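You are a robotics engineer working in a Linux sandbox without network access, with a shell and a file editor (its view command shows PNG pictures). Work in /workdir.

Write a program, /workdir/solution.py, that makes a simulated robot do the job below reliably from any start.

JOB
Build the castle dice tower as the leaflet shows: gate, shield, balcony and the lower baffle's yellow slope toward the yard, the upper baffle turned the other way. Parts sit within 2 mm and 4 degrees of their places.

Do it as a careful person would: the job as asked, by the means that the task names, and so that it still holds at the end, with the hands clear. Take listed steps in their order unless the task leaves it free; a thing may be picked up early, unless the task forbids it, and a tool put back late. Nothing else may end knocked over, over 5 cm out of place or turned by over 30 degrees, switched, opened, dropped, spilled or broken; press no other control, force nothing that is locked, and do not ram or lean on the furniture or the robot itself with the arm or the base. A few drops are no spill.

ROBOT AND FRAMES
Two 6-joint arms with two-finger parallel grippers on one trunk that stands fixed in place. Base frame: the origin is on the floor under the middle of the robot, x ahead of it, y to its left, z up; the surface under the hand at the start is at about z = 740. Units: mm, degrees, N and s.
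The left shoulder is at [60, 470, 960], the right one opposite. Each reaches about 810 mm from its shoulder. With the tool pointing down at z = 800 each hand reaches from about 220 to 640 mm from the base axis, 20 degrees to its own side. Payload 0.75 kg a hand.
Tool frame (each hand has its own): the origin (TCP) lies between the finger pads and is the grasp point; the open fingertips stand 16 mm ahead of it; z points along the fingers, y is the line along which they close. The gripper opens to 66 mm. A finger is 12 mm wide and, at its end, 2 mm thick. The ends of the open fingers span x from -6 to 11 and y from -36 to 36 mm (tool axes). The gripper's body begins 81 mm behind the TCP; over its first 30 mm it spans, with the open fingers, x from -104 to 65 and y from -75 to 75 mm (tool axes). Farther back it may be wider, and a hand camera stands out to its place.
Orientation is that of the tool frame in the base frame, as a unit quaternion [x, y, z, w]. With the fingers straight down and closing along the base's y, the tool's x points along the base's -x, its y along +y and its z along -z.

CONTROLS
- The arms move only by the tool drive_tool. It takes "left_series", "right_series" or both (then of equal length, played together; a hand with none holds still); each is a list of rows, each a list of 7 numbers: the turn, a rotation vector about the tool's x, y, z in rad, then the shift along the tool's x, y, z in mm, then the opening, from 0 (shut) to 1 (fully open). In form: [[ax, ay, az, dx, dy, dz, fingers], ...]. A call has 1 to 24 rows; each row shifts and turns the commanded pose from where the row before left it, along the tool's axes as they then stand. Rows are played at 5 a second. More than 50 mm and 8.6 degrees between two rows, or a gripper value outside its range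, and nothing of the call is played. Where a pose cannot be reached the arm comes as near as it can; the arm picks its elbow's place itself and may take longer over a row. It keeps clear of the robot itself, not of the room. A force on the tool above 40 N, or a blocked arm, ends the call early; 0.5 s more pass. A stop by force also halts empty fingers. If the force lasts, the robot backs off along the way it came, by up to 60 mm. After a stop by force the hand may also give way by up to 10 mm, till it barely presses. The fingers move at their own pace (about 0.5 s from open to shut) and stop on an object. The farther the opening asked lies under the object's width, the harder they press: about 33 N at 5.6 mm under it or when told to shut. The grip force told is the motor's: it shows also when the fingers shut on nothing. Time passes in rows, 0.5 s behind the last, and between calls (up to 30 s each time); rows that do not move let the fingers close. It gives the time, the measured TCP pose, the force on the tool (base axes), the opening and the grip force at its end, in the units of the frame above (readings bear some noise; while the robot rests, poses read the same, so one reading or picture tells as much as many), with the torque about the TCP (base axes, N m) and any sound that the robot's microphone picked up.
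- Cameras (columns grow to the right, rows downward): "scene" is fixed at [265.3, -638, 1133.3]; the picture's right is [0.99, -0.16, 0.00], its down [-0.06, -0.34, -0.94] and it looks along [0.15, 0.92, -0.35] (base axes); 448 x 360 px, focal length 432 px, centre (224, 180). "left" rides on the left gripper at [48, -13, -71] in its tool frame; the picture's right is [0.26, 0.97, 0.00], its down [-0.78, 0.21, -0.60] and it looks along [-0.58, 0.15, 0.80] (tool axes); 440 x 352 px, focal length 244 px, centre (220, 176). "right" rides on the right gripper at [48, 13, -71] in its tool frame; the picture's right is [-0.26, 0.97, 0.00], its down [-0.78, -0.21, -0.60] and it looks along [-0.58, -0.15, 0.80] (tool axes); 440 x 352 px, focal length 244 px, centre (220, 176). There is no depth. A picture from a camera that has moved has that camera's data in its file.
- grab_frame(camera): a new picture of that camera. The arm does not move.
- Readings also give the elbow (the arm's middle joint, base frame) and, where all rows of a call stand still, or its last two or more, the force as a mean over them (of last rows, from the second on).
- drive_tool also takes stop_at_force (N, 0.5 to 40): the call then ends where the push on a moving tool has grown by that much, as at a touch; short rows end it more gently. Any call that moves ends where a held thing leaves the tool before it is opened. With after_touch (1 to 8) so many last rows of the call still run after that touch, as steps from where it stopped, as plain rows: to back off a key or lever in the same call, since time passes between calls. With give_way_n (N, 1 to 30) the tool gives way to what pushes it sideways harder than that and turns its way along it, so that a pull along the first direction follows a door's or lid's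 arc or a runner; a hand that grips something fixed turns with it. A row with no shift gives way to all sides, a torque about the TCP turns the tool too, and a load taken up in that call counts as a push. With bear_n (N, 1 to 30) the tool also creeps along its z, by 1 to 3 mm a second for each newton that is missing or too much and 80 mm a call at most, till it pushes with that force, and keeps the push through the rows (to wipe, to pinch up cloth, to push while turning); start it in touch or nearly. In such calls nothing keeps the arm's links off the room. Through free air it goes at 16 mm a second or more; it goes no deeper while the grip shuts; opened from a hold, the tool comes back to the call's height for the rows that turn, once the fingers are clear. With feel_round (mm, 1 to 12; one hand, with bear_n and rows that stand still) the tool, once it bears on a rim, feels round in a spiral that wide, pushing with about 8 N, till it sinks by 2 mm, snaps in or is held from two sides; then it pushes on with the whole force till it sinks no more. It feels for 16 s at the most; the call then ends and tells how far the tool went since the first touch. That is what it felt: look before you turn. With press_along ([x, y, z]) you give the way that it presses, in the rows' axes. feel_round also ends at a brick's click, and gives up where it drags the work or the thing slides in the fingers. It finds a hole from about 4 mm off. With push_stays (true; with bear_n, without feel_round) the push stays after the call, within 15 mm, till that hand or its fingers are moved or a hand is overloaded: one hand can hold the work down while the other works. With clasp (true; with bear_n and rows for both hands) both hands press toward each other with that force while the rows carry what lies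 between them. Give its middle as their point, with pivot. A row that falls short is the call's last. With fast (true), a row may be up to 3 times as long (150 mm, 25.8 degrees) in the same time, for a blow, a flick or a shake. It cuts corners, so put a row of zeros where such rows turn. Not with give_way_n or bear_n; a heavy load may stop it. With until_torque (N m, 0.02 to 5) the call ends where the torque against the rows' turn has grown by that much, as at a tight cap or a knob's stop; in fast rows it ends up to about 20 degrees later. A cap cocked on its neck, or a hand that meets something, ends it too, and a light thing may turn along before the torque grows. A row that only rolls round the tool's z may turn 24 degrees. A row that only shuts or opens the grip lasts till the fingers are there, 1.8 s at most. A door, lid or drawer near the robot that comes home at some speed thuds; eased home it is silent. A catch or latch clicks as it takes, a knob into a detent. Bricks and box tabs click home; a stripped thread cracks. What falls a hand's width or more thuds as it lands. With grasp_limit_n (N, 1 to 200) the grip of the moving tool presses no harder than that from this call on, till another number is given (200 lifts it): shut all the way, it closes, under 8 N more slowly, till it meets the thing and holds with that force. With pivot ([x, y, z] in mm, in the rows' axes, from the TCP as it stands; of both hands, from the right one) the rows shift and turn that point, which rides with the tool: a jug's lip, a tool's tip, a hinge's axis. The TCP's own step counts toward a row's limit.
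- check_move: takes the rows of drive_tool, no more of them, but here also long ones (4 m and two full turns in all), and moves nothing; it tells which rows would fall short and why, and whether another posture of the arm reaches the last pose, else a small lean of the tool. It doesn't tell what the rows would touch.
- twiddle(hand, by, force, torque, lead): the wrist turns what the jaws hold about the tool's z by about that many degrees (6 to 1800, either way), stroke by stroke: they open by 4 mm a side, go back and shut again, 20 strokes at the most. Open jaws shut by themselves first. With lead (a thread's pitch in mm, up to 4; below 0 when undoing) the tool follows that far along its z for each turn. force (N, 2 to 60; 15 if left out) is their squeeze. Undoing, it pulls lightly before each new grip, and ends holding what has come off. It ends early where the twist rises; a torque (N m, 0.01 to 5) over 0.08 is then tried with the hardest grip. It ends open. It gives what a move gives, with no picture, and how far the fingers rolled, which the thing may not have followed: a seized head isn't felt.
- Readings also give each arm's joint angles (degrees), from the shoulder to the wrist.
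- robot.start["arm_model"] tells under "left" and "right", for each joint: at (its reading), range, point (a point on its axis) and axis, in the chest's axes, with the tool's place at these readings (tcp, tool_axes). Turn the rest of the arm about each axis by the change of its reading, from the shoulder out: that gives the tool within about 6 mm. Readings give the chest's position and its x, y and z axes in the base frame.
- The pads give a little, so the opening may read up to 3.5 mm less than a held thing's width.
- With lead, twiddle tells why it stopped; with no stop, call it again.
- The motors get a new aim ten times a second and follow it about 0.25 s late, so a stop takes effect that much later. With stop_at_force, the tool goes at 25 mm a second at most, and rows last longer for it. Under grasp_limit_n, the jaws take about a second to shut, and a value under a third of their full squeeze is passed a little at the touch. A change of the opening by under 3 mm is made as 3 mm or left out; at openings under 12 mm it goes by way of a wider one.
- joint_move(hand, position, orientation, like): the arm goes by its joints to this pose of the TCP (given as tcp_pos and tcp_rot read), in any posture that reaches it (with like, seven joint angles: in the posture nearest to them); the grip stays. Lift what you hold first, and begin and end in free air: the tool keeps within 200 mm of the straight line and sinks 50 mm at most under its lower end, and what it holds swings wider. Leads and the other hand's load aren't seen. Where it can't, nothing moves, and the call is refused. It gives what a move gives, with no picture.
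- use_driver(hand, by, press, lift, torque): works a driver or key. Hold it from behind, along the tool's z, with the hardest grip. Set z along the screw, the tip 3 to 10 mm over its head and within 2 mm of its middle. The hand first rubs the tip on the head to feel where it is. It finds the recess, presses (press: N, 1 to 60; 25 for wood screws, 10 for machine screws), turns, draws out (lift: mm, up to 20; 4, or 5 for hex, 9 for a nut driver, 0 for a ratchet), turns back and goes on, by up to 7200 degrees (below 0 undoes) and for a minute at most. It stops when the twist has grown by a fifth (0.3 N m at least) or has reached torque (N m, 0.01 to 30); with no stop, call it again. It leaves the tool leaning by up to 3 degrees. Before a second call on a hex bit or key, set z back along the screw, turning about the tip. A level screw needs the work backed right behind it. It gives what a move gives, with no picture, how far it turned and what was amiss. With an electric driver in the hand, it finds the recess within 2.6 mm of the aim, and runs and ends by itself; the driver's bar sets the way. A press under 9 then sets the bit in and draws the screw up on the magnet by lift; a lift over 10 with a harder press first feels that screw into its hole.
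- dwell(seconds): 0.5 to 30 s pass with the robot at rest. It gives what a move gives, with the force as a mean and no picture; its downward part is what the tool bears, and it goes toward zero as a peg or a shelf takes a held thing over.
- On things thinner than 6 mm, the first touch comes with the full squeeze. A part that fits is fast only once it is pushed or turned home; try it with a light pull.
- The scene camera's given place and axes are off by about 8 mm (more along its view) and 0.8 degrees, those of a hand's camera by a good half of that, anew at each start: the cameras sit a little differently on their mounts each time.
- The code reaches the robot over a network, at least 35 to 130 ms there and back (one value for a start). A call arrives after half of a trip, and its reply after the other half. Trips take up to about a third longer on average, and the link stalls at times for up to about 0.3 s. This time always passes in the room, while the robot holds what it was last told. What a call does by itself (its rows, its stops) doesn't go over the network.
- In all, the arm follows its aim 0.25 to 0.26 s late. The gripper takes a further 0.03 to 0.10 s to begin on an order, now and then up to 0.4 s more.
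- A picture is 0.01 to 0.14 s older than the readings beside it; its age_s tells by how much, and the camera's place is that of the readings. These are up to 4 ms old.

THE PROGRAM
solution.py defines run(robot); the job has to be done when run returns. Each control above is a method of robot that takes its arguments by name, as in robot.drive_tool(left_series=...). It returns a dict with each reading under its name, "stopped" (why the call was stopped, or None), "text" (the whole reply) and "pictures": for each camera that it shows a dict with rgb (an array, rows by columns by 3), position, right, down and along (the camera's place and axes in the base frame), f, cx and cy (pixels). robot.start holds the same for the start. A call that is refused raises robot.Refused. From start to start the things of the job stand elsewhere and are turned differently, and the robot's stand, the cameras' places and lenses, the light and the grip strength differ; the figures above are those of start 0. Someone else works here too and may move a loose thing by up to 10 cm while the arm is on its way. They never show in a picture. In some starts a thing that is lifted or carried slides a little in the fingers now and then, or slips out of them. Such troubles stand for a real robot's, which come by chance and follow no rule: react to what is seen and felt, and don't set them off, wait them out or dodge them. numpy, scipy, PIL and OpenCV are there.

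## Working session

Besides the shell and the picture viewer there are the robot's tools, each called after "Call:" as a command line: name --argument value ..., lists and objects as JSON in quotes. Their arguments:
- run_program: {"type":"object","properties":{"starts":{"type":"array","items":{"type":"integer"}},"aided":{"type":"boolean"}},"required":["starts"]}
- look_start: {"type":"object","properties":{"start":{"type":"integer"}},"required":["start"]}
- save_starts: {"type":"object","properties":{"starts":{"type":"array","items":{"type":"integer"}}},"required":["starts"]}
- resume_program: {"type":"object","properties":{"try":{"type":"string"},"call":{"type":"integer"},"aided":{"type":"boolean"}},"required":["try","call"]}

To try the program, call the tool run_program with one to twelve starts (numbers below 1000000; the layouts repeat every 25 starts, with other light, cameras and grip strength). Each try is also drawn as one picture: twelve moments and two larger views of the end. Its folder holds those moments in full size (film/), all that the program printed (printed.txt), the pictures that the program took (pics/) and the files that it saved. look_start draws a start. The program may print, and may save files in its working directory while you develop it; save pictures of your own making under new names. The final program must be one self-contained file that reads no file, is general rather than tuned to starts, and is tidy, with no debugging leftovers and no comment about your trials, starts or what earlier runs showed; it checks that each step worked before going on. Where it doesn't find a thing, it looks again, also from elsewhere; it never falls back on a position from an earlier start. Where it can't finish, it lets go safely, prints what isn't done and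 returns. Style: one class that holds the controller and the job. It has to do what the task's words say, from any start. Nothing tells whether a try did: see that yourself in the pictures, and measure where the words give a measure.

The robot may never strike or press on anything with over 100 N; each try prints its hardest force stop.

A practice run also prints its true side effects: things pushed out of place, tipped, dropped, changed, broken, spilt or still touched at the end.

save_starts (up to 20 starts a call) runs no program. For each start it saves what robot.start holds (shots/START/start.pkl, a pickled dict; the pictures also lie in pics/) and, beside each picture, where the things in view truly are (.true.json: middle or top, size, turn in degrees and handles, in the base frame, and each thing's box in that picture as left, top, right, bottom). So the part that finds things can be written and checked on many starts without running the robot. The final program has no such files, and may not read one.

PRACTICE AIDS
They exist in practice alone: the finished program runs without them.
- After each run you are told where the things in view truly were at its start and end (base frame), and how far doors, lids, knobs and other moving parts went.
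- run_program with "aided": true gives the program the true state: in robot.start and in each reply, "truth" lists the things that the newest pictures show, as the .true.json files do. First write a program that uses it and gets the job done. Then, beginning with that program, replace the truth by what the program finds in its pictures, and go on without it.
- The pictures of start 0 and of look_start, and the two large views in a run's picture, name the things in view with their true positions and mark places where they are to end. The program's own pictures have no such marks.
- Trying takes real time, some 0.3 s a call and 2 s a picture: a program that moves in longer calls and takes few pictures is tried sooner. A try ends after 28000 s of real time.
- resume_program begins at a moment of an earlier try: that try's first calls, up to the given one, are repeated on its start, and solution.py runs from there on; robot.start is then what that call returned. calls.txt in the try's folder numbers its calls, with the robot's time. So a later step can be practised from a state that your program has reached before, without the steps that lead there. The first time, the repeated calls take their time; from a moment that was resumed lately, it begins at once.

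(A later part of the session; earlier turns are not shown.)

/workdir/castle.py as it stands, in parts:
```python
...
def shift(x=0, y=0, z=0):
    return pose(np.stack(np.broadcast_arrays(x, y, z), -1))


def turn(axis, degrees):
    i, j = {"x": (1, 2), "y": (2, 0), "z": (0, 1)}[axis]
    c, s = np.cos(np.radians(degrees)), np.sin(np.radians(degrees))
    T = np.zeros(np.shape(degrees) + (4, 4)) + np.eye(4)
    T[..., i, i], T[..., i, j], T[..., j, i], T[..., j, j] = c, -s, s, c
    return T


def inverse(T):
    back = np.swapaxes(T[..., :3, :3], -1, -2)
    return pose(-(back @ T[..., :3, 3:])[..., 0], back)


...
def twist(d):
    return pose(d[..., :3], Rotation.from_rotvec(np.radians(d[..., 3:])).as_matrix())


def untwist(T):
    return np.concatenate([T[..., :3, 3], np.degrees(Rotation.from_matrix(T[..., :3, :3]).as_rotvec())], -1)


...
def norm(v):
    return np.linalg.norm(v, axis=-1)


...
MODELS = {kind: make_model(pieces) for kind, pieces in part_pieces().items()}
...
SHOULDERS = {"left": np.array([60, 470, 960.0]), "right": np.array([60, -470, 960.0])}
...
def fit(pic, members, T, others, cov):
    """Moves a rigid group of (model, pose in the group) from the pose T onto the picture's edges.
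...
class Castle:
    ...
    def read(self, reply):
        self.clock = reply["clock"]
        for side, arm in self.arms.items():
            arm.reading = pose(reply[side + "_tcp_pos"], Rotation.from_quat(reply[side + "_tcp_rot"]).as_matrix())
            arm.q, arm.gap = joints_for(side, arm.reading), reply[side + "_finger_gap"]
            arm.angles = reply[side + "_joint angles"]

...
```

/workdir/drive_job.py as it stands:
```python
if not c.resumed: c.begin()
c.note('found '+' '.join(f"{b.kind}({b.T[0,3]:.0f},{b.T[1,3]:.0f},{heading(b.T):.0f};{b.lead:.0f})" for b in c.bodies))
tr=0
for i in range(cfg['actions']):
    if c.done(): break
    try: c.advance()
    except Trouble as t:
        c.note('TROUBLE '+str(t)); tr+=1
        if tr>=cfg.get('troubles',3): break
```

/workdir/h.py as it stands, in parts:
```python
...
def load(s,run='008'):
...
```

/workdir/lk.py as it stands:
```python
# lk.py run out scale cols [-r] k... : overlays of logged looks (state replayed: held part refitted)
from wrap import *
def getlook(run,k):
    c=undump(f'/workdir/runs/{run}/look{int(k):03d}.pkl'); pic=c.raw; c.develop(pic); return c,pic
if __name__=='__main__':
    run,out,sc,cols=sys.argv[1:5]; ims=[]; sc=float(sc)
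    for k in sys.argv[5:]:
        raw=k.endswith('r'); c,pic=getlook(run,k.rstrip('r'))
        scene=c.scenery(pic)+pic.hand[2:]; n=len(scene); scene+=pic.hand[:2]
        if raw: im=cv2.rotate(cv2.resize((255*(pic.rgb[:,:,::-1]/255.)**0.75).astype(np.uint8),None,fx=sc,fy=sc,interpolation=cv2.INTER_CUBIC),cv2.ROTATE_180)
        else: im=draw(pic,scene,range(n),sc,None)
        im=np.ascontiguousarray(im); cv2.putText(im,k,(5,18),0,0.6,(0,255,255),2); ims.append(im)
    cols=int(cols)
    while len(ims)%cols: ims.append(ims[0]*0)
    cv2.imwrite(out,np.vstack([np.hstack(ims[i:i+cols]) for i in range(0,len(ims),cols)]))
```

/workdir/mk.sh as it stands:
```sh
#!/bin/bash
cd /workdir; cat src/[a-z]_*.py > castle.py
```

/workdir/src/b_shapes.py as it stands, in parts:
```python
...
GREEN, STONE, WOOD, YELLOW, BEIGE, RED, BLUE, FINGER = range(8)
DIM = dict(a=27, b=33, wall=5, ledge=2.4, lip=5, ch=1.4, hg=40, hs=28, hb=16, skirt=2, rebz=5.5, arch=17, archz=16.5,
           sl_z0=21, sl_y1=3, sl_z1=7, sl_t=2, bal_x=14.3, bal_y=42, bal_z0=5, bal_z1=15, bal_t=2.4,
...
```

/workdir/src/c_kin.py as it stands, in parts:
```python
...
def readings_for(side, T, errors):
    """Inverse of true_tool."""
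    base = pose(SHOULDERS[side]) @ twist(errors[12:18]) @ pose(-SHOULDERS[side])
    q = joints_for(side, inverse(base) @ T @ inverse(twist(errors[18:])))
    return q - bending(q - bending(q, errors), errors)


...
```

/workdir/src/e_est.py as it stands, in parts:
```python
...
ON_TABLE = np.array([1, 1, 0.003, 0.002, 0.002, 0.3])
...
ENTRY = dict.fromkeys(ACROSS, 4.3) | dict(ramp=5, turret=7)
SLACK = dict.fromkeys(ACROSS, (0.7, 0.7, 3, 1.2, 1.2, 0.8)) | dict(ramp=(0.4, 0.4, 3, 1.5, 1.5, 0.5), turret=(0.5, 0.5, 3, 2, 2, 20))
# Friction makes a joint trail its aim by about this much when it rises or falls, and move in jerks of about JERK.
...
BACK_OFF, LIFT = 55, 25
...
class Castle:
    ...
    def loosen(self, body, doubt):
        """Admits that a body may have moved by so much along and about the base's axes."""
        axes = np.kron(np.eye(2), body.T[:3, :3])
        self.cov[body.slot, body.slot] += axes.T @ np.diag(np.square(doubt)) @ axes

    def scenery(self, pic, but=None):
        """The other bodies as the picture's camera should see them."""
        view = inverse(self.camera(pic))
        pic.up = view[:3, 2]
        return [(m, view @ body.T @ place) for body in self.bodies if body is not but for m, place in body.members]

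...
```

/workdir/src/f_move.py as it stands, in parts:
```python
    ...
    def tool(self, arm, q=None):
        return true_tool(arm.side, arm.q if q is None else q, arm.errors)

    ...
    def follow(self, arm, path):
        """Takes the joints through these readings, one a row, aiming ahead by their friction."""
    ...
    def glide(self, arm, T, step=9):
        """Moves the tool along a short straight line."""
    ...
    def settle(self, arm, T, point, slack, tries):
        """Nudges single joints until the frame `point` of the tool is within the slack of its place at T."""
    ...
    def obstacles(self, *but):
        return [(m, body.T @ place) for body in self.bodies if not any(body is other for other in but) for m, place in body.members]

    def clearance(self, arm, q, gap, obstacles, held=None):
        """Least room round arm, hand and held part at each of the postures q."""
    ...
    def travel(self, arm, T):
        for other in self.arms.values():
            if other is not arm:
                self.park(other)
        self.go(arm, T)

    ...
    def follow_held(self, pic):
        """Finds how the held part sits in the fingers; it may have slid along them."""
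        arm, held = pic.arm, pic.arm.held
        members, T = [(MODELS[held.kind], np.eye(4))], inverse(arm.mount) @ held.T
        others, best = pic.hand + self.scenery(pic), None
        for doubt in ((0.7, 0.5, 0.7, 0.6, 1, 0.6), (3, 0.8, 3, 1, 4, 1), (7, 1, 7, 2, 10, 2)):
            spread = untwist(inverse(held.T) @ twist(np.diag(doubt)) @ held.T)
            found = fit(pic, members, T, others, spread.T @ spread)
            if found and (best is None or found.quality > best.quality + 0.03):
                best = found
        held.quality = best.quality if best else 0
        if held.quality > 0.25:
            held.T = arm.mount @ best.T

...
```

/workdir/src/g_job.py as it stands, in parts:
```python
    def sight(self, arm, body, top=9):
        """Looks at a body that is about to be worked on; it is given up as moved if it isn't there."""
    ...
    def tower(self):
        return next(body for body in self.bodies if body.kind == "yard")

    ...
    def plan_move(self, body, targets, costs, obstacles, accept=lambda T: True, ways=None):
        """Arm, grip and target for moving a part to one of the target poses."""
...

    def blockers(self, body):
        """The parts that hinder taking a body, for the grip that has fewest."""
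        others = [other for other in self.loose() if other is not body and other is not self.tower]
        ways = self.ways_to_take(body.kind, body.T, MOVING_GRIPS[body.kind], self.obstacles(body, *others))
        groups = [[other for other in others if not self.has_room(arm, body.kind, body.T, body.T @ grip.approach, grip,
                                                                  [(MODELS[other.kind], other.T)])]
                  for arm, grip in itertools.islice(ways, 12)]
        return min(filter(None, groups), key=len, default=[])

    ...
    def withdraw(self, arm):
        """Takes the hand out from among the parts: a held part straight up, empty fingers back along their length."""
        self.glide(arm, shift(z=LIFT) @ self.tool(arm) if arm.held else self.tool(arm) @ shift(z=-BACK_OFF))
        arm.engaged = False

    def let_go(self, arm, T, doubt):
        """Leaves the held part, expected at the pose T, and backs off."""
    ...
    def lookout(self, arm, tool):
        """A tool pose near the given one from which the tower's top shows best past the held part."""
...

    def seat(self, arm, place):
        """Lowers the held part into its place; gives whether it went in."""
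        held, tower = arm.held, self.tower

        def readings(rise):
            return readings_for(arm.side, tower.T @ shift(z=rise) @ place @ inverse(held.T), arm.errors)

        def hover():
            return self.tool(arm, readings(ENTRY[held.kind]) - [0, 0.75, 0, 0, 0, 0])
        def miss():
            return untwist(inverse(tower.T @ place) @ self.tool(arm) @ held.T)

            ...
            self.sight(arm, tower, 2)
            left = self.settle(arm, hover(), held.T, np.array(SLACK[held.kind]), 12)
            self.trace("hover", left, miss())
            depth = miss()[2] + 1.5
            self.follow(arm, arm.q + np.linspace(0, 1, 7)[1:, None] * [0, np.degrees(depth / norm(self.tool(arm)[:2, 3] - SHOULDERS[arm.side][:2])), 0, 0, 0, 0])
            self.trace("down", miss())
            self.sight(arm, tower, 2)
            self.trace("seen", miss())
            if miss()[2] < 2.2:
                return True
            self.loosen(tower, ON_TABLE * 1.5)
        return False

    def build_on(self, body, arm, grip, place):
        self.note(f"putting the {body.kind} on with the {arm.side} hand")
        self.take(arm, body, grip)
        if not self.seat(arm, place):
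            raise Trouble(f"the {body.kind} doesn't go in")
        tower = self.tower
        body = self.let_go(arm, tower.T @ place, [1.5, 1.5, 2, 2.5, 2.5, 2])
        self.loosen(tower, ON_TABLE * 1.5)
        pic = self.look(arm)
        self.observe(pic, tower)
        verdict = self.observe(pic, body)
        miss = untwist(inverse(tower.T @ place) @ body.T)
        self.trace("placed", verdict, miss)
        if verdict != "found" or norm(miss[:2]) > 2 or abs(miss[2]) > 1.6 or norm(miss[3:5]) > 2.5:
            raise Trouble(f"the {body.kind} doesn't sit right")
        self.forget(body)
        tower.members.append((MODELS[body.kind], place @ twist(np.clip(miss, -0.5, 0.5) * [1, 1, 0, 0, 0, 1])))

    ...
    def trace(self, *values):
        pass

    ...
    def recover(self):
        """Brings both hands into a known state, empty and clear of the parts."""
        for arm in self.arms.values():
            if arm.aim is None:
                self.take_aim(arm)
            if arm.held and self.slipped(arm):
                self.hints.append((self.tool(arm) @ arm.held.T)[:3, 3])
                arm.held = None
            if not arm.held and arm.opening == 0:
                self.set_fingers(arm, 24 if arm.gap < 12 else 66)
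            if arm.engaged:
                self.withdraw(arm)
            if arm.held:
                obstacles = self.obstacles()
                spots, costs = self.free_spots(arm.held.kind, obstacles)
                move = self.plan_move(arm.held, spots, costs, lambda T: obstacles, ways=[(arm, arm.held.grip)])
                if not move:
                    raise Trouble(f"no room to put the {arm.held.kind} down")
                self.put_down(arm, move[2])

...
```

```bash
cd /workdir && python -c "
import pickle;d=pickle.load(open('tmp/dim.pkl','rb'));print({k:round(float(v),2) for k,v in d.items()})"; cat runs/012_start0/log.txt | tail -70; ls runs/012_start0 runs/010_start0 runs/011_start0| head -150 | tr '\n' ' '
```

```text
{'a': 27.02, 'b': 33.05, 'wall': 5.32, 'ledge': 2.3, 'lip': 4.99, 'ch': 1.6, 'hg': 39.48, 'hs': 27.45, 'hb': 15.82, 'skirt': 2.0, 'rebz': 5.5, 'arch': 16.33, 'archz': 16.6, 'sl_z0': 21.24, 'sl_y1': 2.73, 'sl_z1': 6.6, 'sl_t': 2.0, 'bal_x': 14.19, 'bal_y': 42.02, 'bal_z0': 5.07, 'bal_z1': 15.21, 'bal_t': 2.33, 'sh_x': 7.1, 'sh_z1': 23.65, 'sh_zm': 12.21, 'sh_z0': 3.66, 'ra': 21.65, 'rb': 27.57, 'rh': 30.23, 'r0': 4.03, 'rflat': 6.22, 'cz': 14.66, 'cin': 1.91, 'cw': 5.35, 'cwz': 28.13, 'cmz': 33.09, 'cy': -8.13, 'rim_y': 32.24, 'cm': 4.12, 'cms': 14.02, 'cmy0': -55.91, 'gy': -3.91, 'bz0': 4.63, 'bz1': 14.54, 'bmz': 20.45, 'bmt': 5.05, 'bmw': 4.46, 'bmx': 24.44, 'bmy': 15.94, 'blk': 16.19, 'blkz': 21.36, 'pegr': 3.56, 'pegz': 29.35, 'pegc': 0.8, 'bin': 7.16, 'tr': 7.96, 'tz': 20.43, 'trr': 10.0, 'tcz': 35.2, 'ttz': 40.8, 'ttr': 1.48}
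  [128 145s] hover 1.08 [-2.75 -0.59 11.82 -0.72  0.89  0.17]
  [129 146s] down [ 0.86  0.43  2.42 -0.52 -0.07  0.04]
  [130 146s] look22 held 0.62 [ 0.02  0.04 -0.1  -0.02 -0.19 -0.  ]
  [130 146s]      yard found 0.53 0.95 3108 [ 0.28 -0.11 -0.12 -0.15  0.1   0.05]
  [130 146s] seen [ 0.78  0.42  2.57 -0.71 -0.1   0.02]
  [133 149s] look23 held 0.55 [-0.02 -0.05  0.09  0.03 -0.    0.03]
  [133 149s]      yard found 0.52 0.96 2691 [ 0.79  0.17  0.55 -0.22  0.15  0.02]
  [137 152s]   settle 4 [-0.02  0.42 -3.38 -0.11 -0.31 -0.26] > [ 1.02  0.34 -2.56 -0.2  -0.19  0.08] 1.07
  [137 152s] hover 1.07 [-1.56  0.08  9.11 -0.27  0.56  0.09]
  [138 154s] down [ 0.22  0.5   2.58 -0.27 -0.26  0.33]
  [139 154s] look24 held 0.63 [ 0.11  0.04 -0.17 -0.03 -0.13 -0.01]
  [139 154s]      yard found 0.52 0.96 3106 [ 0.23  0.19 -0.05 -0.11  0.08 -0.01]
  [139 154s] seen [ 0.15  0.45  2.78 -0.39 -0.3   0.34]
[139 154s 174r] TROUBLE the ramp doesn't go in
  [143 162s] look25 held 0.56 [-0.11  0.13  0.48 -0.05  0.45  0.  ]
  [144 163s]   settle 0 [-0.06  1.02 -1.    0.28  0.19 -0.17] > [-0.06  1.02 -1.    0.28  0.19 -0.17] 0.53
  [148 169s] look26
  [148 169s]      ramp found 0.6 0.91 653 [ 0.06 -0.1   2.63 -0.52 -0.22  0.27]
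[148 169s 195r] putting the ramp on with the left hand
  [150 170s] look27
  [150 170s]      ramp found 0.6 0.92 651 [ 0.19  0.17  1.61 -0.46 -0.16 -0.08]
  [151 171s]   settle 0 [ 0.87 -0.95  1.94 -0.06 -0.03 -0.12] > [ 0.87 -0.95  1.94 -0.06 -0.03 -0.12] 0.81
  [152 173s]   settle 0 [ 0.49  0.81  1.09  0.05 -0.02  0.24] > [ 0.49  0.81  1.09  0.05 -0.02  0.24] 0.9
  [153 173s] look28
  [153 173s]      ramp found 0.61 0.95 782 [-0.65 -0.4  -0.07 -0.67 -0.03  0.03]
  [156 176s] look29 held 0.58 [-0.    0.14  0.1  -0.13 -0.56  0.72]
  [159 182s] look30 held 0.54 [-0.13  0.25 -0.04  0.39 -0.52  0.25]
  [159 182s]      yard found 0.53 0.97 2568 [ 0.73  0.37  0.11 -0.17  0.06 -0.13]
  [162 184s] look31 held 0.53 [ 0.02  0.06 -0.05  0.13 -0.01  0.08]
  [162 184s]      yard found 0.52 0.96 2689 [-0.9  -0.41  0.25 -0.17  0.03  0.02]
  [164 186s]   settle 2 [ 0.73  0.66 -0.93 -0.02 -0.11  0.  ] > [ 0.18 -0.13 -1.18 -0.22  0.14  0.01] 0.94
  [164 186s] hover 0.94 [-2.38 -0.38 10.5  -0.29  0.89  0.01]
  [165 188s] down [ 0.53 -0.17  2.14 -0.15  0.29  0.14]
  [166 188s] look32 held 0.6 [ 0.04  0.01 -0.12  0.17 -0.06  0.15]
  [166 188s]      yard found 0.53 0.96 3172 [-0.05 -0.27 -0.32 -0.17  0.07  0.07]
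  [166 188s] seen [ 0.46 -0.06  2.3  -0.21  0.46 -0.04]
  [169 190s] look33 held 0.54 [-0.02  0.01  0.06 -0.03  0.05 -0.1 ]
  [169 190s]      yard found 0.53 0.96 2861 [ 2.05  0.39 -0.17 -0.12  0.27 -0.4 ]
  [172 194s]   settle 3 [-5.1   0.01  1.53  0.06  0.68  0.65] > [-0.65 -0.1   0.75  0.08 -0.01  0.17] 1.0
  [172 194s] hover 1.0 [-3.18 -0.36 12.42  0.01  0.74  0.17]
  [173 195s] down [-0.94 -0.95  6.07  0.01 -0.07  0.28]
  [174 195s] look34 held 0.55 [ 0.06 -0.01 -0.05  0.11 -0.29  0.01]
  [174 195s]      yard found 0.51 0.96 2695 [-0.01 -0.23 -0.32 -0.1   0.    0.06]
  [174 195s] seen [-0.99 -0.89  6.21 -0.27  0.04  0.24]
  [177 198s] look35 held 0.6 [ 0.38 -0.34 -0.7  -0.47  0.15 -0.32]
  [177 198s]      yard found 0.52 0.96 2917 [-0.18 -0.38  0.44 -0.22  0.15  0.12]
  [178 199s]   settle 1 [ 2.79  1.38 -3.39  0.21 -0.99  0.1 ] > [-0.15  0.31 -0.01  0.03 -0.61 -0.03] 0.96
  [178 199s] hover 0.96 [-2.7   0.05 11.65 -0.04  0.14 -0.03]
  [179 201s] down [-1.91 -0.62  7.6  -0.22 -0.3  -0.15]
  [180 201s] look36 held 0.52 [ 0.3   0.05 -0.34 -0.02 -0.18 -0.01]
  [180 201s]      yard found 0.52 0.96 2710 [ 0.26  0.12 -0.1  -0.21  0.03 -0.01]
  [180 201s] seen [-1.99 -0.47  8.   -0.39 -0.33 -0.13]
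  [183 203s] look37 held 0.56 [-0.33 -0.08  0.51 -0.14 -0.66 -0.18]
  [183 203s]      yard found 0.51 0.97 2703 [ 0.16  0.17 -0.25 -0.17 -0.01 -0.08]
  [185 206s]   settle 2 [ 3.2  -0.19 -5.28 -0.36 -0.86  0.27] > [-0.39  0.21  0.22 -0.25 -0.05 -0.08] 0.97
  [185 206s] hover 0.97 [-2.93 -0.07 11.88 -0.33  0.7  -0.08]
  [186 207s] down [ 0.41 -0.15  2.27 -0.38 -0.46 -0.09]
  [187 207s] look38 held 0.59 [ 0.19  0.02 -0.09  0.15 -0.09 -0.  ]
  [187 207s]      yard found 0.51 0.96 3347 [-0.03  0.12 -0.24 -0.13 -0.04 -0.03]
  [187 207s] seen [ 0.38 -0.06  2.41 -0.46 -0.31 -0.07]
  [190 210s] look39 held 0.55 [-0.14 -0.02  0.14 -0.15 -0.39 -0.07]
  [190 210s]      yard found 0.51 0.97 2710 [ 0.25  0.3   0.26  0.03 -0.04 -0.02]
  [199 218s]   settle 9 [ 1.93 -0.82 -4.39 -0.39 -0.92  0.36] > [ 0.05 -0.37  0.11 -0.29 -0.11  0.02] 0.97
  [199 218s] hover 0.97 [-2.49 -0.66 11.76 -0.36  0.64  0.03]
  [200 220s] down [ 1.11 -0.13  2.47 -0.39 -0.29 -0.2 ]
  [201 220s] look40 held 0.59 [-0.08  0.05  0.12  0.03 -0.21  0.07]
  [201 220s]      yard found 0.52 0.92 3245 [ 0.05  0.12  0.31  0.49 -0.05  0.17]
  [201 220s] seen [ 1.16 -0.34  2.36 -0.62 -0.25 -0.36]
[201 220s 289r] TROUBLE the ramp doesn't go in
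[201 220s 289r] end
runs/010_start0: calls.txt ck0032.pkl ck0052.pkl ck0113.pkl ck0182.pkl ck0275.pkl film film.png log.txt look001.pkl look002.pkl look003.pkl look004.pkl look005.pkl look006.pkl look007.pkl look008.pkl look009.pkl look010.pkl look011.pkl look012.pkl look013.pkl look014.pkl look015.pkl look016.pkl look017.pkl look018.pkl look019.pkl look020.pkl look021.pkl look022.pkl look023.pkl look024.pkl look025.pkl look026.pkl look027.pkl look028.pkl look029.pkl look030.pkl look031.pkl look032.pkl look033.pkl look034.pkl look035.pkl look036.pkl look037.pkl look038.pkl look039.pkl look040.pkl look041.pkl look042.pkl look043.pkl look044.pkl look045.pkl look046.pkl look047.pkl look048.pkl look049.pkl look050.pkl look051.pkl pics printed.txt solution.py  runs/011_start0: calls.txt ck0032.pkl ck0056.pkl ck0120.pkl ck0189.pkl film film.png log.txt look001.pkl look002.pkl look003.pkl look004.pkl look005.pkl look006.pkl look007.pkl look008.pkl look009.pkl look010.pkl look011.pkl look012.pkl look013.pkl look014.pkl look015.pkl look016.pkl look017.pkl look018.pkl look019.pkl look020.pkl look021.pkl look022.pkl look023.pkl look024.pkl look025.pkl look026.pkl look027.pkl look028.pkl look029.pkl look030.pkl look031.pkl look032.pkl look033.pkl look034.pkl look035.pkl pics printed.txt solution.py  runs/012_start0: calls.txt ck0032.pkl ck0054.pkl ck0075.pkl ck0139.pkl ck0201.pkl film film.png log.txt look001.pkl look002.pkl look003.pkl look004.pkl look005.pkl look006.pkl look007.pkl look008.pkl look009.pkl look010.pkl look011.pkl look012.pkl look013.pkl look014.pkl look015.pkl look016.pkl look017.pkl look018.pkl look019.pkl look020.pkl look021.pkl look022.pkl look023.pkl look024.pkl look025.pkl look026.pkl look027.pkl 
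```

View /workdir/start0/pics/000_scene.png

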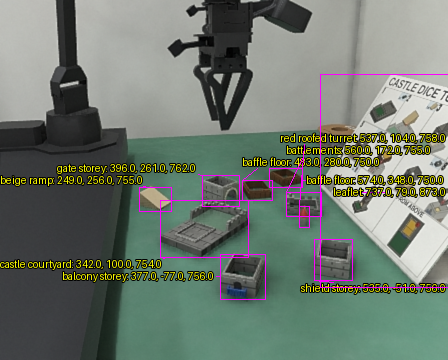

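```bash
cd /workdir && python - <<'E'
import re
s=open('src/b_shapes.py').read()
a=s.index('DIM = dict('); b=s.index('def block')
s=s[:a]+'''DIM = dict(a=27, b=33, wall=5.3, ledge=2.3, lip=5, ch=1.6, hg=40, hs=28, hb=16.2, skirt=2, rebz=5.5, arch=16.35, archz=17,
           sl_z0=21.6, sl_y1=2.7, sl_z1=7, sl_t=2, bal_x=14.2, bal_y=42, bal_z0=5.4, bal_z1=15.7, bal_t=2.35,
           sh_x=7.1, sh_z1=24.1, sh_zm=12.7, sh_z0=4.1, ra=21.6, rb=27.55, rh=30.7, r0=4.4, rflat=6.2,
           cz=15.5, cin=1.9, cw=5.3, cwz=29, cmz=34, cy=-8.1, rim_y=32.2, cm=4.1, cms=14.02, cmy0=-55.9, gy=-3.9,
           bz0=5.1, bz1=15, bmz=21, bmt=5, bmw=4.5, bmx=24.5, bmy=16, blk=16.2, blkz=21.9, pegr=3.55, pegz=29.9, pegc=0.8, bin=7.15,
           tr=7.95, tz=20.9, trr=10, tcz=35.7, ttz=41.3, ttr=1.5)


'''+s[b:]
open('src/b_shapes.py','w').write(s)
s=open('src/e_est.py').read()
s=s.replace('166.5','166')
open('src/e_est.py','w').write(s)
s=open('src/g_job.py').read()
s=s.replace('if miss()[2] < 2.2:','if miss()[2] < 3:')
s=s.replace('abs(miss[2]) > 1.6','abs(miss[2]) > 2.5')
open('src/g_job.py','w').write(s)
E
cp drive_job.py drive.py; ./mk.sh; echo '{"actions":14,"troubles":2,"resume":""}' > cfg.json
```

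```text
(no output)
```

Call:
run_program --starts '[0]' --aided true

```text
start 0: the program ran to its end; ended at 217 s after 161 calls; force stops 0; side effects: keep gate is still touched; picture: runs/014_start0/film.png
truly, at the start (base frame, mm): castle courtyard middle [342.0, 100.0, 754.0], turned 135.0 degrees; beige ramp middle [249.0, 256.0, 755.0], turned 52.0 degrees; gate storey middle [396.0, 261.0, 762.0], turned 37.0 degrees; baffle floor middle [483.0, 280.0, 750.0], turned 2.0 degrees; shield storey middle [535.0, -51.0, 756.0], turned 153.0 degrees; baffle floor middle [574.0, 348.0, 750.0], turned 16.0 degrees; balcony storey middle [377.0, -77.0, 756.0], turned -26.0 degrees; battlements middle [560.0, 172.0, 755.0], turned 74.0 degrees; red roofed turret middle [537.0, 104.0, 758.0], turned -86.0 degrees; leaflet middle [737.0, 79.0, 873.0], turned -91.0 degrees
truly, at the end (base frame, mm): castle courtyard middle [308.0, 15.0, 754.0], turned 122.0 degrees; beige ramp middle [280.0, -1.0, 772.0], turned 122.0 degrees; gate storey middle [297.0, -4.0, 800.0], turned 120.0 degrees; baffle floor middle [483.0, 280.0, 750.0], turned 2.0 degrees; shield storey middle [535.0, -51.0, 756.0], turned 153.0 degrees; baffle floor middle [574.0, 348.0, 750.0], turned 16.0 degrees; balcony storey middle [394.0, -230.0, 756.0], turned -165.0 degrees; battlements middle [560.0, 172.0, 755.0], turned 74.0 degrees; red roofed turret middle [537.0, 104.0, 758.0], turned -86.0 degrees; leaflet middle [737.0, 79.0, 873.0], turned -91.0 degrees
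calls 161 real 333 members [2]
```

```bash
cd /workdir && cut -c1-170 runs/014_start0/log.txt | sed -n '/putting the ramp/,$p'
```

```text
[73 108s 151r] putting the ramp on with the left hand
  [77 116s] look11
  [77 116s]      ramp found 0.57 0.94 567 [  1.97   0.38   1.8   -0.13  -0.1  -11.73]
  [78 118s]   settle 0 [-0.7  -0.78 -1.05  0.23 -0.54 -0.22] > [-0.7  -0.78 -1.05  0.23 -0.54 -0.22] 0.64
  [80 120s]   settle 1 [-0.92 -1.48 -1.58  0.01 -0.47 -0.12] > [ 0.01 -0.81  0.29  0.1  -0.15  0.04] 0.72
  [81 120s] look12
  [81 120s]      ramp found 0.6 0.93 797 [-0.51  1.12 -0.62  0.11  0.03 -0.19]
  [84 124s] look13 held 0.65 [-0.04  0.21  0.7  -0.04  0.01  0.12]
  [87 129s] look14 held 0.55 [-0.1   0.28  0.08 -0.17 -0.61 -0.08]
  [87 129s]      yard found 0.48 0.96 2505 [-1.41 -0.13  0.06 -0.33  0.37  0.13]
  [90 131s] look15 held 0.58 [ 0.4  -0.42 -1.    0.02  0.44  0.11]
  [90 131s]      yard found 0.52 0.94 2896 [-0.85 -0.48 -0.03  0.17  0.26 -0.19]
  [96 137s]   settle 6 [ 1.33  1.64 -1.68  0.67 -0.12 -0.2 ] > [-0.23 -0.26 -0.51  0.02  0.03 -0.09] 1.27
  [96 137s] hover 1.27 [-2.8  -0.3  11.39  0.01  0.79 -0.09]
  [97 139s] down [ 0.47 -0.71  1.23 -0.11 -0.14 -0.06]
  [98 139s] look16 held 0.56 [-0.68  0.01  1.78  0.94 -0.59  0.4 ]
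  [98 139s]      yard found 0.51 0.94 3210 [-0.1  -0.03 -0.32 -0.05 -0.04 -0.04]
  [98 139s] seen [ 0.05 -1.25 -0.5  -0.7   0.87 -0.25]
  [101 144s] look17
  [101 144s]      yard found 0.56 0.95 3174 [-0.68  0.53 -0.3  -0.04  0.17 -0.08]
  [101 144s]      ramp found 0.53 0.89 567 [-0.58 -0.11  0.   -0.67  0.32 -0.12]
  [101 144s] placed found [ 0.   -0.59 -0.   -0.65  0.29 -0.05]
[101 144s 203r] putting the gate on with the left hand
  [104 149s] look18
  [104 149s]      gate found 0.56 0.93 2198 [-0.7  -0.39  0.17  0.22 -0.28  0.09]
  [105 151s]   settle 0 [ 1.76 -0.07  1.71  0.12  0.44  0.33] > [ 1.76 -0.07  1.71  0.12  0.44  0.33] 0.84
  [107 153s]   settle 1 [-0.4  -1.24 -0.56  0.14 -0.07 -0.29] > [-0.3  -0.69  0.45  0.04 -0.02 -0.04] 0.63
  [108 153s] look19
  [108 153s]      gate found 0.46 0.94 2450 [ 0.07  1.12  0.05  0.16 -0.26 -0.1 ]
  [111 157s] look20 held 0.45 [ 0.18  0.18 -0.05 -0.54 -0.09  0.04]
  [114 162s] look21 held 0.48 [ 0.06 -0.15 -0.22 -0.07  0.39  0.21]
  [114 162s]      yard found 0.57 0.93 1886 [ 0.06 -0.45  0.04  0.11  0.78 -0.09]
  [117 166s] look22 held 0.53 [-3.74 -0.34  0.45 -0.56 19.7   0.74]
  [117 166s]      yard found 0.49 0.9 1892 [ 0.08 -0.42 -0.02 -0.34  0.11  0.08]
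  [129 177s]   settle 12 [-5.18  2.75 13.69 19.62  0.64 -0.58] > [ -1.37 -11.     3.3    2.57  -0.18  -0.16] 16.2
  [129 177s] hover 16.2 [ -3.86 -10.55  14.44   2.71   0.56  -0.18]
  [130 179s] down [ -4.36 -10.38  13.86   2.25   0.55  -0.17]
  [131 179s] look23 held 0.14 [-0. -0. -0.  0.  0.  0.]
  [131 179s]      yard absent 0.12 0.86 941 [ 0.34 -0.1   0.08  0.01  0.11  0.13]
[131 179s 267r] TROUBLE the yard isn't where it was
  [135 187s] look24 held 0.16 [-0. -0. -0.  0.  0.  0.]
  [138 190s]   settle 2 [-2.85  2.03 -1.67  0.12  1.12  2.  ] > [-1.9   1.75 -3.18  0.22  1.05  1.78] 2.32
  [142 196s] look25
  [142 196s]      gate found 0.52 0.95 2148 [-1.69  0.88  0.22 -0.25 -0.3   2.49]
[142 196s 297r] putting the gate on with the left hand
  [144 197s] look26
  [144 197s]      gate found 0.55 0.94 2554 [ 0.07 -0.43  0.43 -0.16 -0.2  -0.08]
  [148 201s]   settle 3 [ 1.82  1.1   4.04  0.07  0.68 -0.24] > [ 2.87  0.15  1.49 -0.07  0.09 -0.01] 1.29
  [152 205s]   settle 3 [ 1.52  0.94  3.66 -0.1   0.31  0.12] > [ 1.95 -0.54  0.28  0.4   0.05 -0.58] 1.39
  [153 205s] look27
  [153 205s]      gate found 0.51 0.95 2554 [ 0.12 -0.25  0.35 -0.24 -0.21 -0.01]
  [156 208s] look28 held 0.51 [-0.28 -0.1  -0.35 -1.19 -0.27  0.6 ]
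  [158 213s] look29 held 0.47 [ 0.01  0.01 -0.06  0.07  0.24  0.1 ]
  [158 213s]      yard found 0.26 0.67 2150 [ 1.74  0.54 -0.91 -0.56 -0.46  1.13]
  [161 217s] look30 held 0.47 [-3.44 -0.05  0.77  0.7  18.68  0.29]
  [161 217s]      yard absent 0.12 0.29 1945 [-0.06 -0.79  0.02 -0.36 -0.08  0.19]
[161 217s 333r] TROUBLE the yard isn't where it was
[161 217s 333r] end
```

```bash
cd /workdir && python lk.py 014_start0 tmp/a.png 1.5 2 17 21 22 23 && ls runs/014_start0/*.pkl | grep ck
```

```text
runs/014_start0/ck0032.pkl
runs/014_start0/ck0051.pkl
runs/014_start0/ck0073.pkl
runs/014_start0/ck0101.pkl
runs/014_start0/ck0131.pkl
runs/014_start0/ck0161.pkl
```

View /workdir/tmp/a.png

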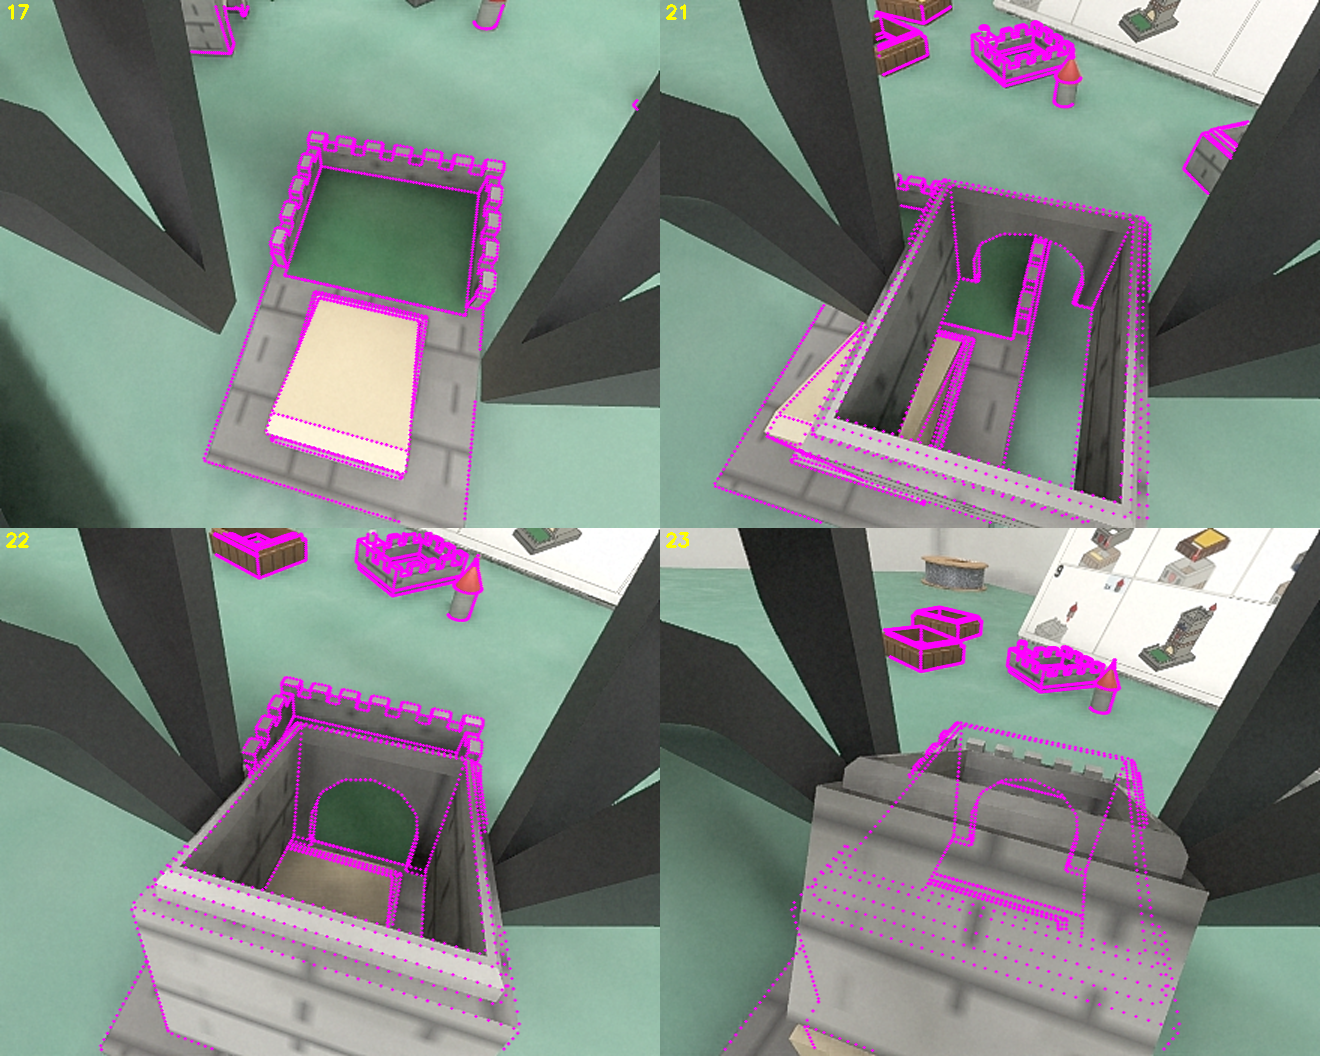

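```bash
cd /workdir && python - <<'E'
s=open('src/g_job.py').read()
a=s.index('    def seat(self'); b=s.index('    def build_on')
s=s[:a]+'''    def miss(self, arm, place):
        """How far the held part is from a place on the tower."""
        return untwist(inverse(self.tower.T @ place) @ self.tool(arm) @ arm.held.T)

    def tool_for(self, arm, place, rise=0):
        return self.tower.T @ shift(z=rise) @ place @ inverse(arm.held.T)

    def lower(self, arm, place, entry, slack):
        """Aims the held part from just above a place, then lowers it by the shoulder alone, which is the steadiest way."""
        def hover():
            return self.tool(arm, readings_for(arm.side, self.tool_for(arm, place, entry), arm.errors) - [0, 0.75, 0, 0, 0, 0])

        self.glide(arm, self.tool_for(arm, place, entry + 13))
        for _ in range(3):
            self.glide(arm, hover())
            self.sight(arm, self.tower, 2)
            if norm(untwist(inverse(self.tool(arm)) @ hover()) * [1, 1, 0.6, 1.5, 1.5, 1.5]) < 5:
                break
        left = self.settle(arm, hover(), arm.held.T, np.array(slack), 12)
        self.trace("hover", left, self.miss(arm, place))
        angle = np.degrees((self.miss(arm, place)[2] + 1.5) / norm(self.tool(arm)[:2, 3] - SHOULDERS[arm.side][:2]))
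        self.follow(arm, arm.q + np.linspace(0, 1, 7)[1:, None] * [0, angle, 0, 0, 0, 0])

    def arrived(self, arm, place):
        self.trace("down", self.miss(arm, place))
        self.loosen(self.tower, ON_TABLE)
        self.sight(arm, self.tower, 2)
        miss = self.miss(arm, place)
        self.trace("seen", miss)
        return miss[2] + 0.5 * norm(miss[3:5]) < 2.8

    def seat(self, arm, place):
        """Lowers the held part into its place; gives whether it went in. The gate first has to pass over the ramp."""
        kind = arm.held.kind
        first = place @ shift(y=1.5, z=21) if kind == "gate" else place
        self.travel(arm, self.lookout(arm, self.tool_for(arm, first)))
        self.sight(arm, self.tower, 2)
        arm.engaged = True
        for _ in range(5):
            if norm(untwist(arm.held.T @ inverse(arm.held.grip.held))[3:]) > 16:
                break
            self.lower(arm, first, ENTRY[kind], SLACK[kind])
            if kind == "gate":
                if not self.arrived(arm, first):
                    continue
                self.glide(arm, self.tool_for(arm, place @ shift(y=0.7), 8), 3)
                self.settle(arm, self.tool_for(arm, place @ shift(y=0.5), 8), arm.held.T, np.array([1, 0.7, 3, 1.2, 1.2, 1]), 4)
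                self.glide(arm, self.tool_for(arm, place, -1.5), 2)
            if self.arrived(arm, place):
                return True
        return False

'''+s[b:]
s=s.replace('''        self.glide(arm, shift(z=LIFT) @ self.tool(arm) if arm.held else self.tool(arm) @ shift(z=-BACK_OFF))
''','''        self.glide(arm, shift(z=LIFT) @ self.tool(arm) if arm.held else self.tool(arm) @ shift(z=-BACK_OFF))
        if arm.held and self.clearance(arm, arm.q[None], arm.gap, self.obstacles(), arm.held)[0] < 0:
            self.glide(arm, shift(z=15) @ self.tool(arm))
''')
s=s.replace('''                move = self.plan_move(arm.held, spots, costs, lambda T: obstacles, ways=[(arm, arm.held.grip)])''','''                grip = Bag(**vars(arm.held.grip) | dict(held=arm.held.T))
                move = self.plan_move(arm.held, spots, costs, lambda T: obstacles, ways=[(arm, grip)])''')
open('src/g_job.py','w').write(s)
s=open('src/e_est.py').read()
s=s.replace("dict(ramp=(0.4, 0.4, 3, 1.5, 1.5, 0.5), turret","dict(ramp=(0.4, 0.4, 3, 1.5, 1.5, 0.5), gate=(0.35, 0.8, 3, 1.2, 1.2, 0.6), turret")
open('src/e_est.py','w').write(s)
s=open('src/f_move.py').read()
a=s.index('        members, T = [(MODELS[held.kind]'); b=s.index('        held.quality =')
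s=s[:a]+'''        members, others, best = [(MODELS[held.kind], np.eye(4))], pic.hand + self.scenery(pic), None
        tries = [(0, (0.7, 0.5, 0.7, 0.6, 1, 0.6)), (0, (3, 0.8, 3, 1, 4, 1)), (0, (7, 1, 7, 2, 10, 2))]
        for pivot, doubt in tries + [(pivot, (4, 1, 4, 2, 7, 2)) for pivot in (-15, 15, -30, 30, -45, 45, -60, 60, -75, 75)]:
            if pivot == -15 and best and best.quality > 0.38:
                break
            T = shift(3, 0, 12) @ turn("y", pivot) @ shift(-3, 0, -12) @ held.T
            spread = untwist(inverse(T) @ twist(np.diag(doubt)) @ T)
            found = fit(pic, members, inverse(arm.mount) @ T, others, spread.T @ spread)
            if found and (best is None or found.quality > best.quality + 0.03):
                best = found
'''+s[b:]
open('src/f_move.py','w').write(s)
E
./mk.sh; echo '{"actions":14,"troubles":2,"resume":"/workdir/runs/014_start0/ck0101.pkl"}' > cfg.json; python - <<'E'
from lk import *
for k in (22,23):
    c,pic=getlook('014_start0',k); h=pic.arm.held; print(h.quality,untwist(h.T@inverse(h.grip.held)))
E
ls runs/014_start0 | head -3; grep -n "" runs/014_start0/calls.txt | sed -n 99,104p | cut -c1-100
```

```text
0.534318304794262 [-2.83 -0.31 -0.6  -1.11 20.08  1.09]
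0.5425730107602521 [-8.26 -0.39  1.38 -1.27 44.2   2.07]
calls.txt
ck0032.pkl
ck0051.pkl
99:99 141.5 s drive_tool
100:100 143.5 s drive_tool
101:101 143.6 s grab_frame
102:102 145.6 s drive_tool
103:103 148.8 s drive_tool
104:104 148.9 s grab_frame
```

Call:
resume_program --try "014_start0" --call 101 --aided true

```text
start 0: the program ran to its end; ended at 287 s after 106 calls; force stops 0; side effects: keep hall is still touched; picture: runs/015_start0/film.png
truly, at the start (base frame, mm): castle courtyard middle [342.0, 100.0, 754.0], turned 135.0 degrees; beige ramp middle [249.0, 256.0, 755.0], turned 52.0 degrees; gate storey middle [396.0, 261.0, 762.0], turned 37.0 degrees; baffle floor middle [483.0, 280.0, 750.0], turned 2.0 degrees; shield storey middle [535.0, -51.0, 756.0], turned 153.0 degrees; baffle floor middle [574.0, 348.0, 750.0], turned 16.0 degrees; balcony storey middle [377.0, -77.0, 756.0], turned -26.0 degrees; battlements middle [560.0, 172.0, 755.0], turned 74.0 degrees; red roofed turret middle [537.0, 104.0, 758.0], turned -86.0 degrees; leaflet middle [737.0, 79.0, 873.0], turned -91.0 degrees
truly, at the end (base frame, mm): castle courtyard middle [319.0, 19.0, 754.0], turned 120.0 degrees; beige ramp middle [291.0, 4.0, 771.0], turned 120.0 degrees; gate storey middle [291.0, 4.0, 778.0], turned 120.0 degrees; baffle floor middle [291.0, 4.0, 806.0], turned 120.0 degrees; shield storey middle [292.0, 4.0, 839.0], turned 120.0 degrees; baffle floor middle [574.0, 348.0, 750.0], turned 16.0 degrees; balcony storey middle [394.0, -230.0, 756.0], turned -165.0 degrees; battlements middle [560.0, 172.0, 755.0], turned 74.0 degrees; red roofed turret middle [537.0, 104.0, 758.0], turned -86.0 degrees; leaflet middle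 [737.0, 79.0, 873.0], turned -91.0 degrees
calls 207 real 235 members [4]
```

```bash
cd /workdir && cut -c1-150 runs/015_start0/log.txt
```

```text
[101 144s 1r] found baffle(576,342,15;5030) crown(561,166,73;437) baffle(485,276,1;9095) gate(398,257,36;992) turret(538,97,-1;933) shield(535,-57,152
[101 144s 1r] putting the gate on with the left hand
  [104 150s] look18
  [104 150s]      gate found 0.58 0.92 2167 [-0.63  0.35  0.43  0.34 -0.28  0.14]
  [105 151s]   settle 0 [1.16 0.49 1.11 0.15 0.   0.27] > [1.16 0.49 1.11 0.15 0.   0.27] 0.69
  [106 153s]   settle 0 [ 0.54  0.29 -0.06  0.03  0.2   0.28] > [ 0.54  0.29 -0.06  0.03  0.2   0.28] 0.5
  [107 153s] look19
  [107 153s]      gate found 0.46 0.93 2501 [ 0.15  0.23  0.13 -0.01 -0.13 -0.17]
  [110 156s] look20 held 0.46 [-0.    0.06 -0.65 -0.82 -0.19  0.03]
  [113 161s] look21 held 0.48 [ 0.03 -0.06 -0.17 -0.01  0.31  0.16]
  [113 161s]      yard found 0.55 0.92 2141 [-0.49 -0.75  1.05  0.12  0.8  -0.05]
  [116 164s] look22 held 0.49 [-0.12 -0.    0.02  0.59  0.71 -0.07]
  [116 164s]      yard found 0.55 0.92 1688 [ 0.5   0.33 -0.18  0.61 -0.1   0.2 ]
  [120 168s]   settle 4 [-1.16  0.5   0.31  0.52  0.77  0.  ] > [-0.16 -0.19  1.07  0.27  0.72 -0.  ] 0.91
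  [120 168s] hover 0.91 [-2.44 -0.07 12.28  0.31  1.47 -0.  ]
  [121 170s] down [-0.14 -0.47  5.05  0.25  0.77 -0.1 ]
  [122 170s] look23 held 0.51 [-0.02  0.03  0.03 -0.12  0.03 -0.  ]
  [122 170s]      yard found 0.55 0.92 1909 [ 0.26 -0.06 -0.23  0.32 -0.01 -0.14]
  [122 170s] seen [-0.34 -0.33  5.01  0.22  0.64  0.02]
  [125 172s] look24 held 0.49 [ 0.02 -0.04 -0.06  0.02  0.05  0.08]
  [125 172s]      yard found 0.54 0.92 1804 [-0.4  -0.62 -0.13 -0.22  0.4  -0.17]
  [127 174s]   settle 2 [ 0.64  0.58 -2.08  0.34 -0.27  0.11] > [ 0.53  0.11 -2.19  0.23 -0.24 -0.01] 1.02
  [127 174s] hover 1.02 [-1.8   0.22  9.    0.27  0.51 -0.01]
  [128 176s] down [-0.7  -0.27  4.85  0.29  0.15 -0.11]
  [129 176s] look25 held 0.5 [-0.01  0.02  0.02  0.01  0.15 -0.06]
  [129 176s]      yard found 0.52 0.9 1971 [ 0.37  0.51 -0.39 -0.01 -0.01  0.09]
  [129 176s] seen [-0.97 -0.62  4.86  0.41  0.17 -0.13]
  [132 179s] look26 held 0.49 [ 0.   -0.02 -0.03 -0.02 -0.01  0.03]
  [132 179s]      yard found 0.55 0.92 1824 [ 0.05 -0.02  0.64  0.27 -0.22  0.13]
  [135 182s]   settle 3 [ 1.   -0.17 -4.22 -0.21 -0.56 -0.11] > [ 0.59  0.36 -2.09 -0.23 -0.21 -0.  ] 0.95
  [135 182s] hover 0.95 [-1.74  0.48  9.11 -0.19  0.55  0.  ]
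  [136 184s] down [ 2.2  -0.32 -3.49 -0.34 -0.49 -0.08]
  [137 184s] look27 held 0.49 [-0.04  0.03  0.07 -0.24 -0.05 -0.07]
  [137 184s]      yard found 0.54 0.9 2005 [ 0.54  0.64  0.4   0.64  0.11 -0.36]
  [137 184s] seen [ 1.69 -0.86 -3.63 -0.44 -0.73  0.29]
  [138 186s]   settle 0 [ 0.69  0.31 -1.46  0.08 -0.38  0.32] > [ 0.69  0.31 -1.46  0.08 -0.38  0.32] 0.8
  [139 187s] down [-0.48 -0.23  0.35 -0.05  0.12 -0.13]
  [140 187s] look28 held 0.51 [ 0.05  0.   -0.05  0.17  0.12  0.02]
  [140 187s]      yard found 0.51 0.94 2751 [-0.56 -1.   -0.76 -0.23  0.07  0.15]
  [140 187s] seen [ 0.    0.81  0.49  0.08  0.29 -0.28]
  [143 192s] look29
  [143 192s]      yard found 0.56 0.93 2566 [-0.15  0.04 -0.79 -0.43 -0.11  0.13]
  [143 192s]      gate found 0.59 0.82 1855 [ 0.03  0.02 -0.   -0.62 -0.06 -0.22]
  [143 192s] placed found [ 0.26 -0.05  0.   -0.61 -0.06 -0.34]
[143 192s 86r] putting the baffle on with the left hand
  [145 196s] look30
  [145 196s]      baffle found 0.54 0.82 2444 [ 0.44 -0.43  0.5  -0.09 -0.45  0.06]
  [146 198s]   settle 0 [ 0.32  0.28 -0.16 -0.18 -0.24 -0.02] > [ 0.32  0.28 -0.16 -0.18 -0.24 -0.02] 0.28
  [149 201s]   settle 2 [-0.42  0.9   0.51  0.13  0.14  0.13] > [-0.26 -0.57  0.69 -0.12 -0.09  0.04] 0.48
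  [150 201s] look31
  [150 201s]      baffle found 0.48 0.87 2532 [ 0.29  0.7  -0.1  -0.06 -0.32 -0.07]
  [153 204s] look32 held 0.44 [ 0.38 -0.03  0.07 -0.08 -0.21  0.09]
  [156 210s] look33 held 0.48 [-0.2  -0.01 -0.01 -0.24  0.7  -0.1 ]
  [156 210s]      yard found 0.54 0.84 1465 [0.37 0.53 0.88 0.13 0.13 0.07]
  [159 213s] look34 held 0.5 [-0.    0.01 -0.12  0.22 -0.22 -0.01]
  [159 213s]      yard found 0.48 0.72 569 [-0.24  0.54  0.54  0.27  0.09  0.13]
  [159 213s]   settle 0 [-0.18  0.42  0.49 -0.3   0.4   0.05] > [-0.18  0.42  0.49 -0.3   0.4   0.05] 0.73
  [159 213s] hover 0.73 [-2.23  0.51 11.69 -0.27  1.15  0.05]
  [160 216s] down [ 1.18 -0.14  0.51 -0.39  0.23  0.08]
  [161 216s] look35 held 0.51 [ 0.   -0.03  0.05 -0.05  0.03  0.04]
  [161 216s]      yard found 0.45 0.75 292 [ 2.59  3.64 -2.29  0.02  0.01 -0.16]
  [161 216s] seen [-0.93 -3.08  0.53 -0.34  0.15  0.22]
  [164 220s] look36
  [164 220s]      yard found 0.54 0.79 2105 [-2.12 -2.63 -0.96 -0.44  0.03  0.17]
  [164 220s]      baffle found 0.54 0.82 2507 [-1.4  -2.6   0.32  0.25 -0.7   0.63]
  [164 220s] placed found [ 0.72 -0.08  0.3   0.26 -0.7   0.47]
[164 220s 137r] putting the shield on with the right hand
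  [167 229s] look37
  [167 229s]      shield found 0.59 0.94 2011 [ 3.09  2.73  0.84 -0.25 -0.13 -0.28]
  [170 232s]   settle 2 [-2.22 -0.8   3.06  0.18 -0.51 -0.23] > [ 0.06 -0.56  2.35  0.1   0.01  0.12] 0.96
  [171 234s]   settle 0 [-0.32 -0.81  0.99  0.07 -0.14  0.12] > [-0.32 -0.81  0.99  0.07 -0.14  0.12] 0.71
  [172 234s] look38
  [172 234s]      shield found 0.52 0.93 2181 [ 0.3  -0.59  0.23 -0.17 -0.25 -0.18]
  [175 237s] look39 held 0.42 [-0.39 -0.13 -0.13 -0.41  0.82 -0.33]
  [180 251s] look40 held 0.48 [-0.05 -0.06 -0.22  0.55 -0.54  0.31]
  [180 251s]      yard found 0.44 0.73 1990 [ 1.32  0.65 -0.32 -0.14 -0.27 -0.3 ]
  [183 253s] look41 held 0.49 [-0.01 -0.03  0.09  0.65 -0.94  0.05]
  [183 253s]      yard absent 0.47 0.43 1808 [-0.27  0.33 -0.16  0.04 -0.2  -0.32]
[183 253s 184r] TROUBLE the yard isn't where it was
  [187 262s] look42 held 0.46 [-0.04  0.02  0.22  0.42  0.35  0.15]
  [188 264s]   settle 0 [ 0.82  0.82  0.92  0.21 -0.05 -0.28] > [ 0.82  0.82  0.92  0.21 -0.05 -0.28] 0.59
  [192 268s] look43
  [192 268s]      shield found 0.56 0.94 2137 [ 0.16  0.55 -0.89  0.18 -0.17 -0.09]
[192 268s 207r] putting the shield on with the right hand
  [194 270s] look44
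  [194 270s]      shield found 0.54 0.92 2301 [ 0.19 -0.6  -0.14 -0.53 -0.28 -0.04]
  [195 271s]   settle 0 [ 0.64  0.42 -0.25 -0.1  -0.12  0.28] > [ 0.64  0.42 -0.25 -0.1  -0.12  0.28] 0.5
  [196 273s]   settle 0 [ 0.4   0.59  0.07 -0.18  0.1   0.11] > [ 0.4   0.59  0.07 -0.18  0.1   0.11] 0.57
  [197 273s] look45
  [197 273s]      shield found 0.51 0.94 2555 [-0.21 -0.09 -0.07 -0.13 -0.09 -0.03]
  [200 276s] look46 held 0.45 [-0.08 -0.26 -0.35 -0.22 -0.05 -0.24]
  [204 284s] look47 held 0.4 [ 0.15 -0.01 -0.3  -0.29  0.26 -0.03]
  [204 284s]      yard found 0.47 0.56 1853 [-0.31 -0.04 -0.16  0.11  0.17 -0.32]
  [207 287s] look48 held 0.4 [-0.07 -0.04  0.07  1.27 -0.27  0.11]
  [207 287s]      yard absent 0.44 0.45 1829 [ 0.2   0.05 -0.08  0.29  0.05 -0.14]
[207 287s 235r] TROUBLE the yard isn't where it was
[207 287s 235r] end
```

```bash
cd /workdir && python lk.py 015_start0 tmp/a.png 1.5 2 33 35 40 41r 41 36
```

```text
(no output)
```

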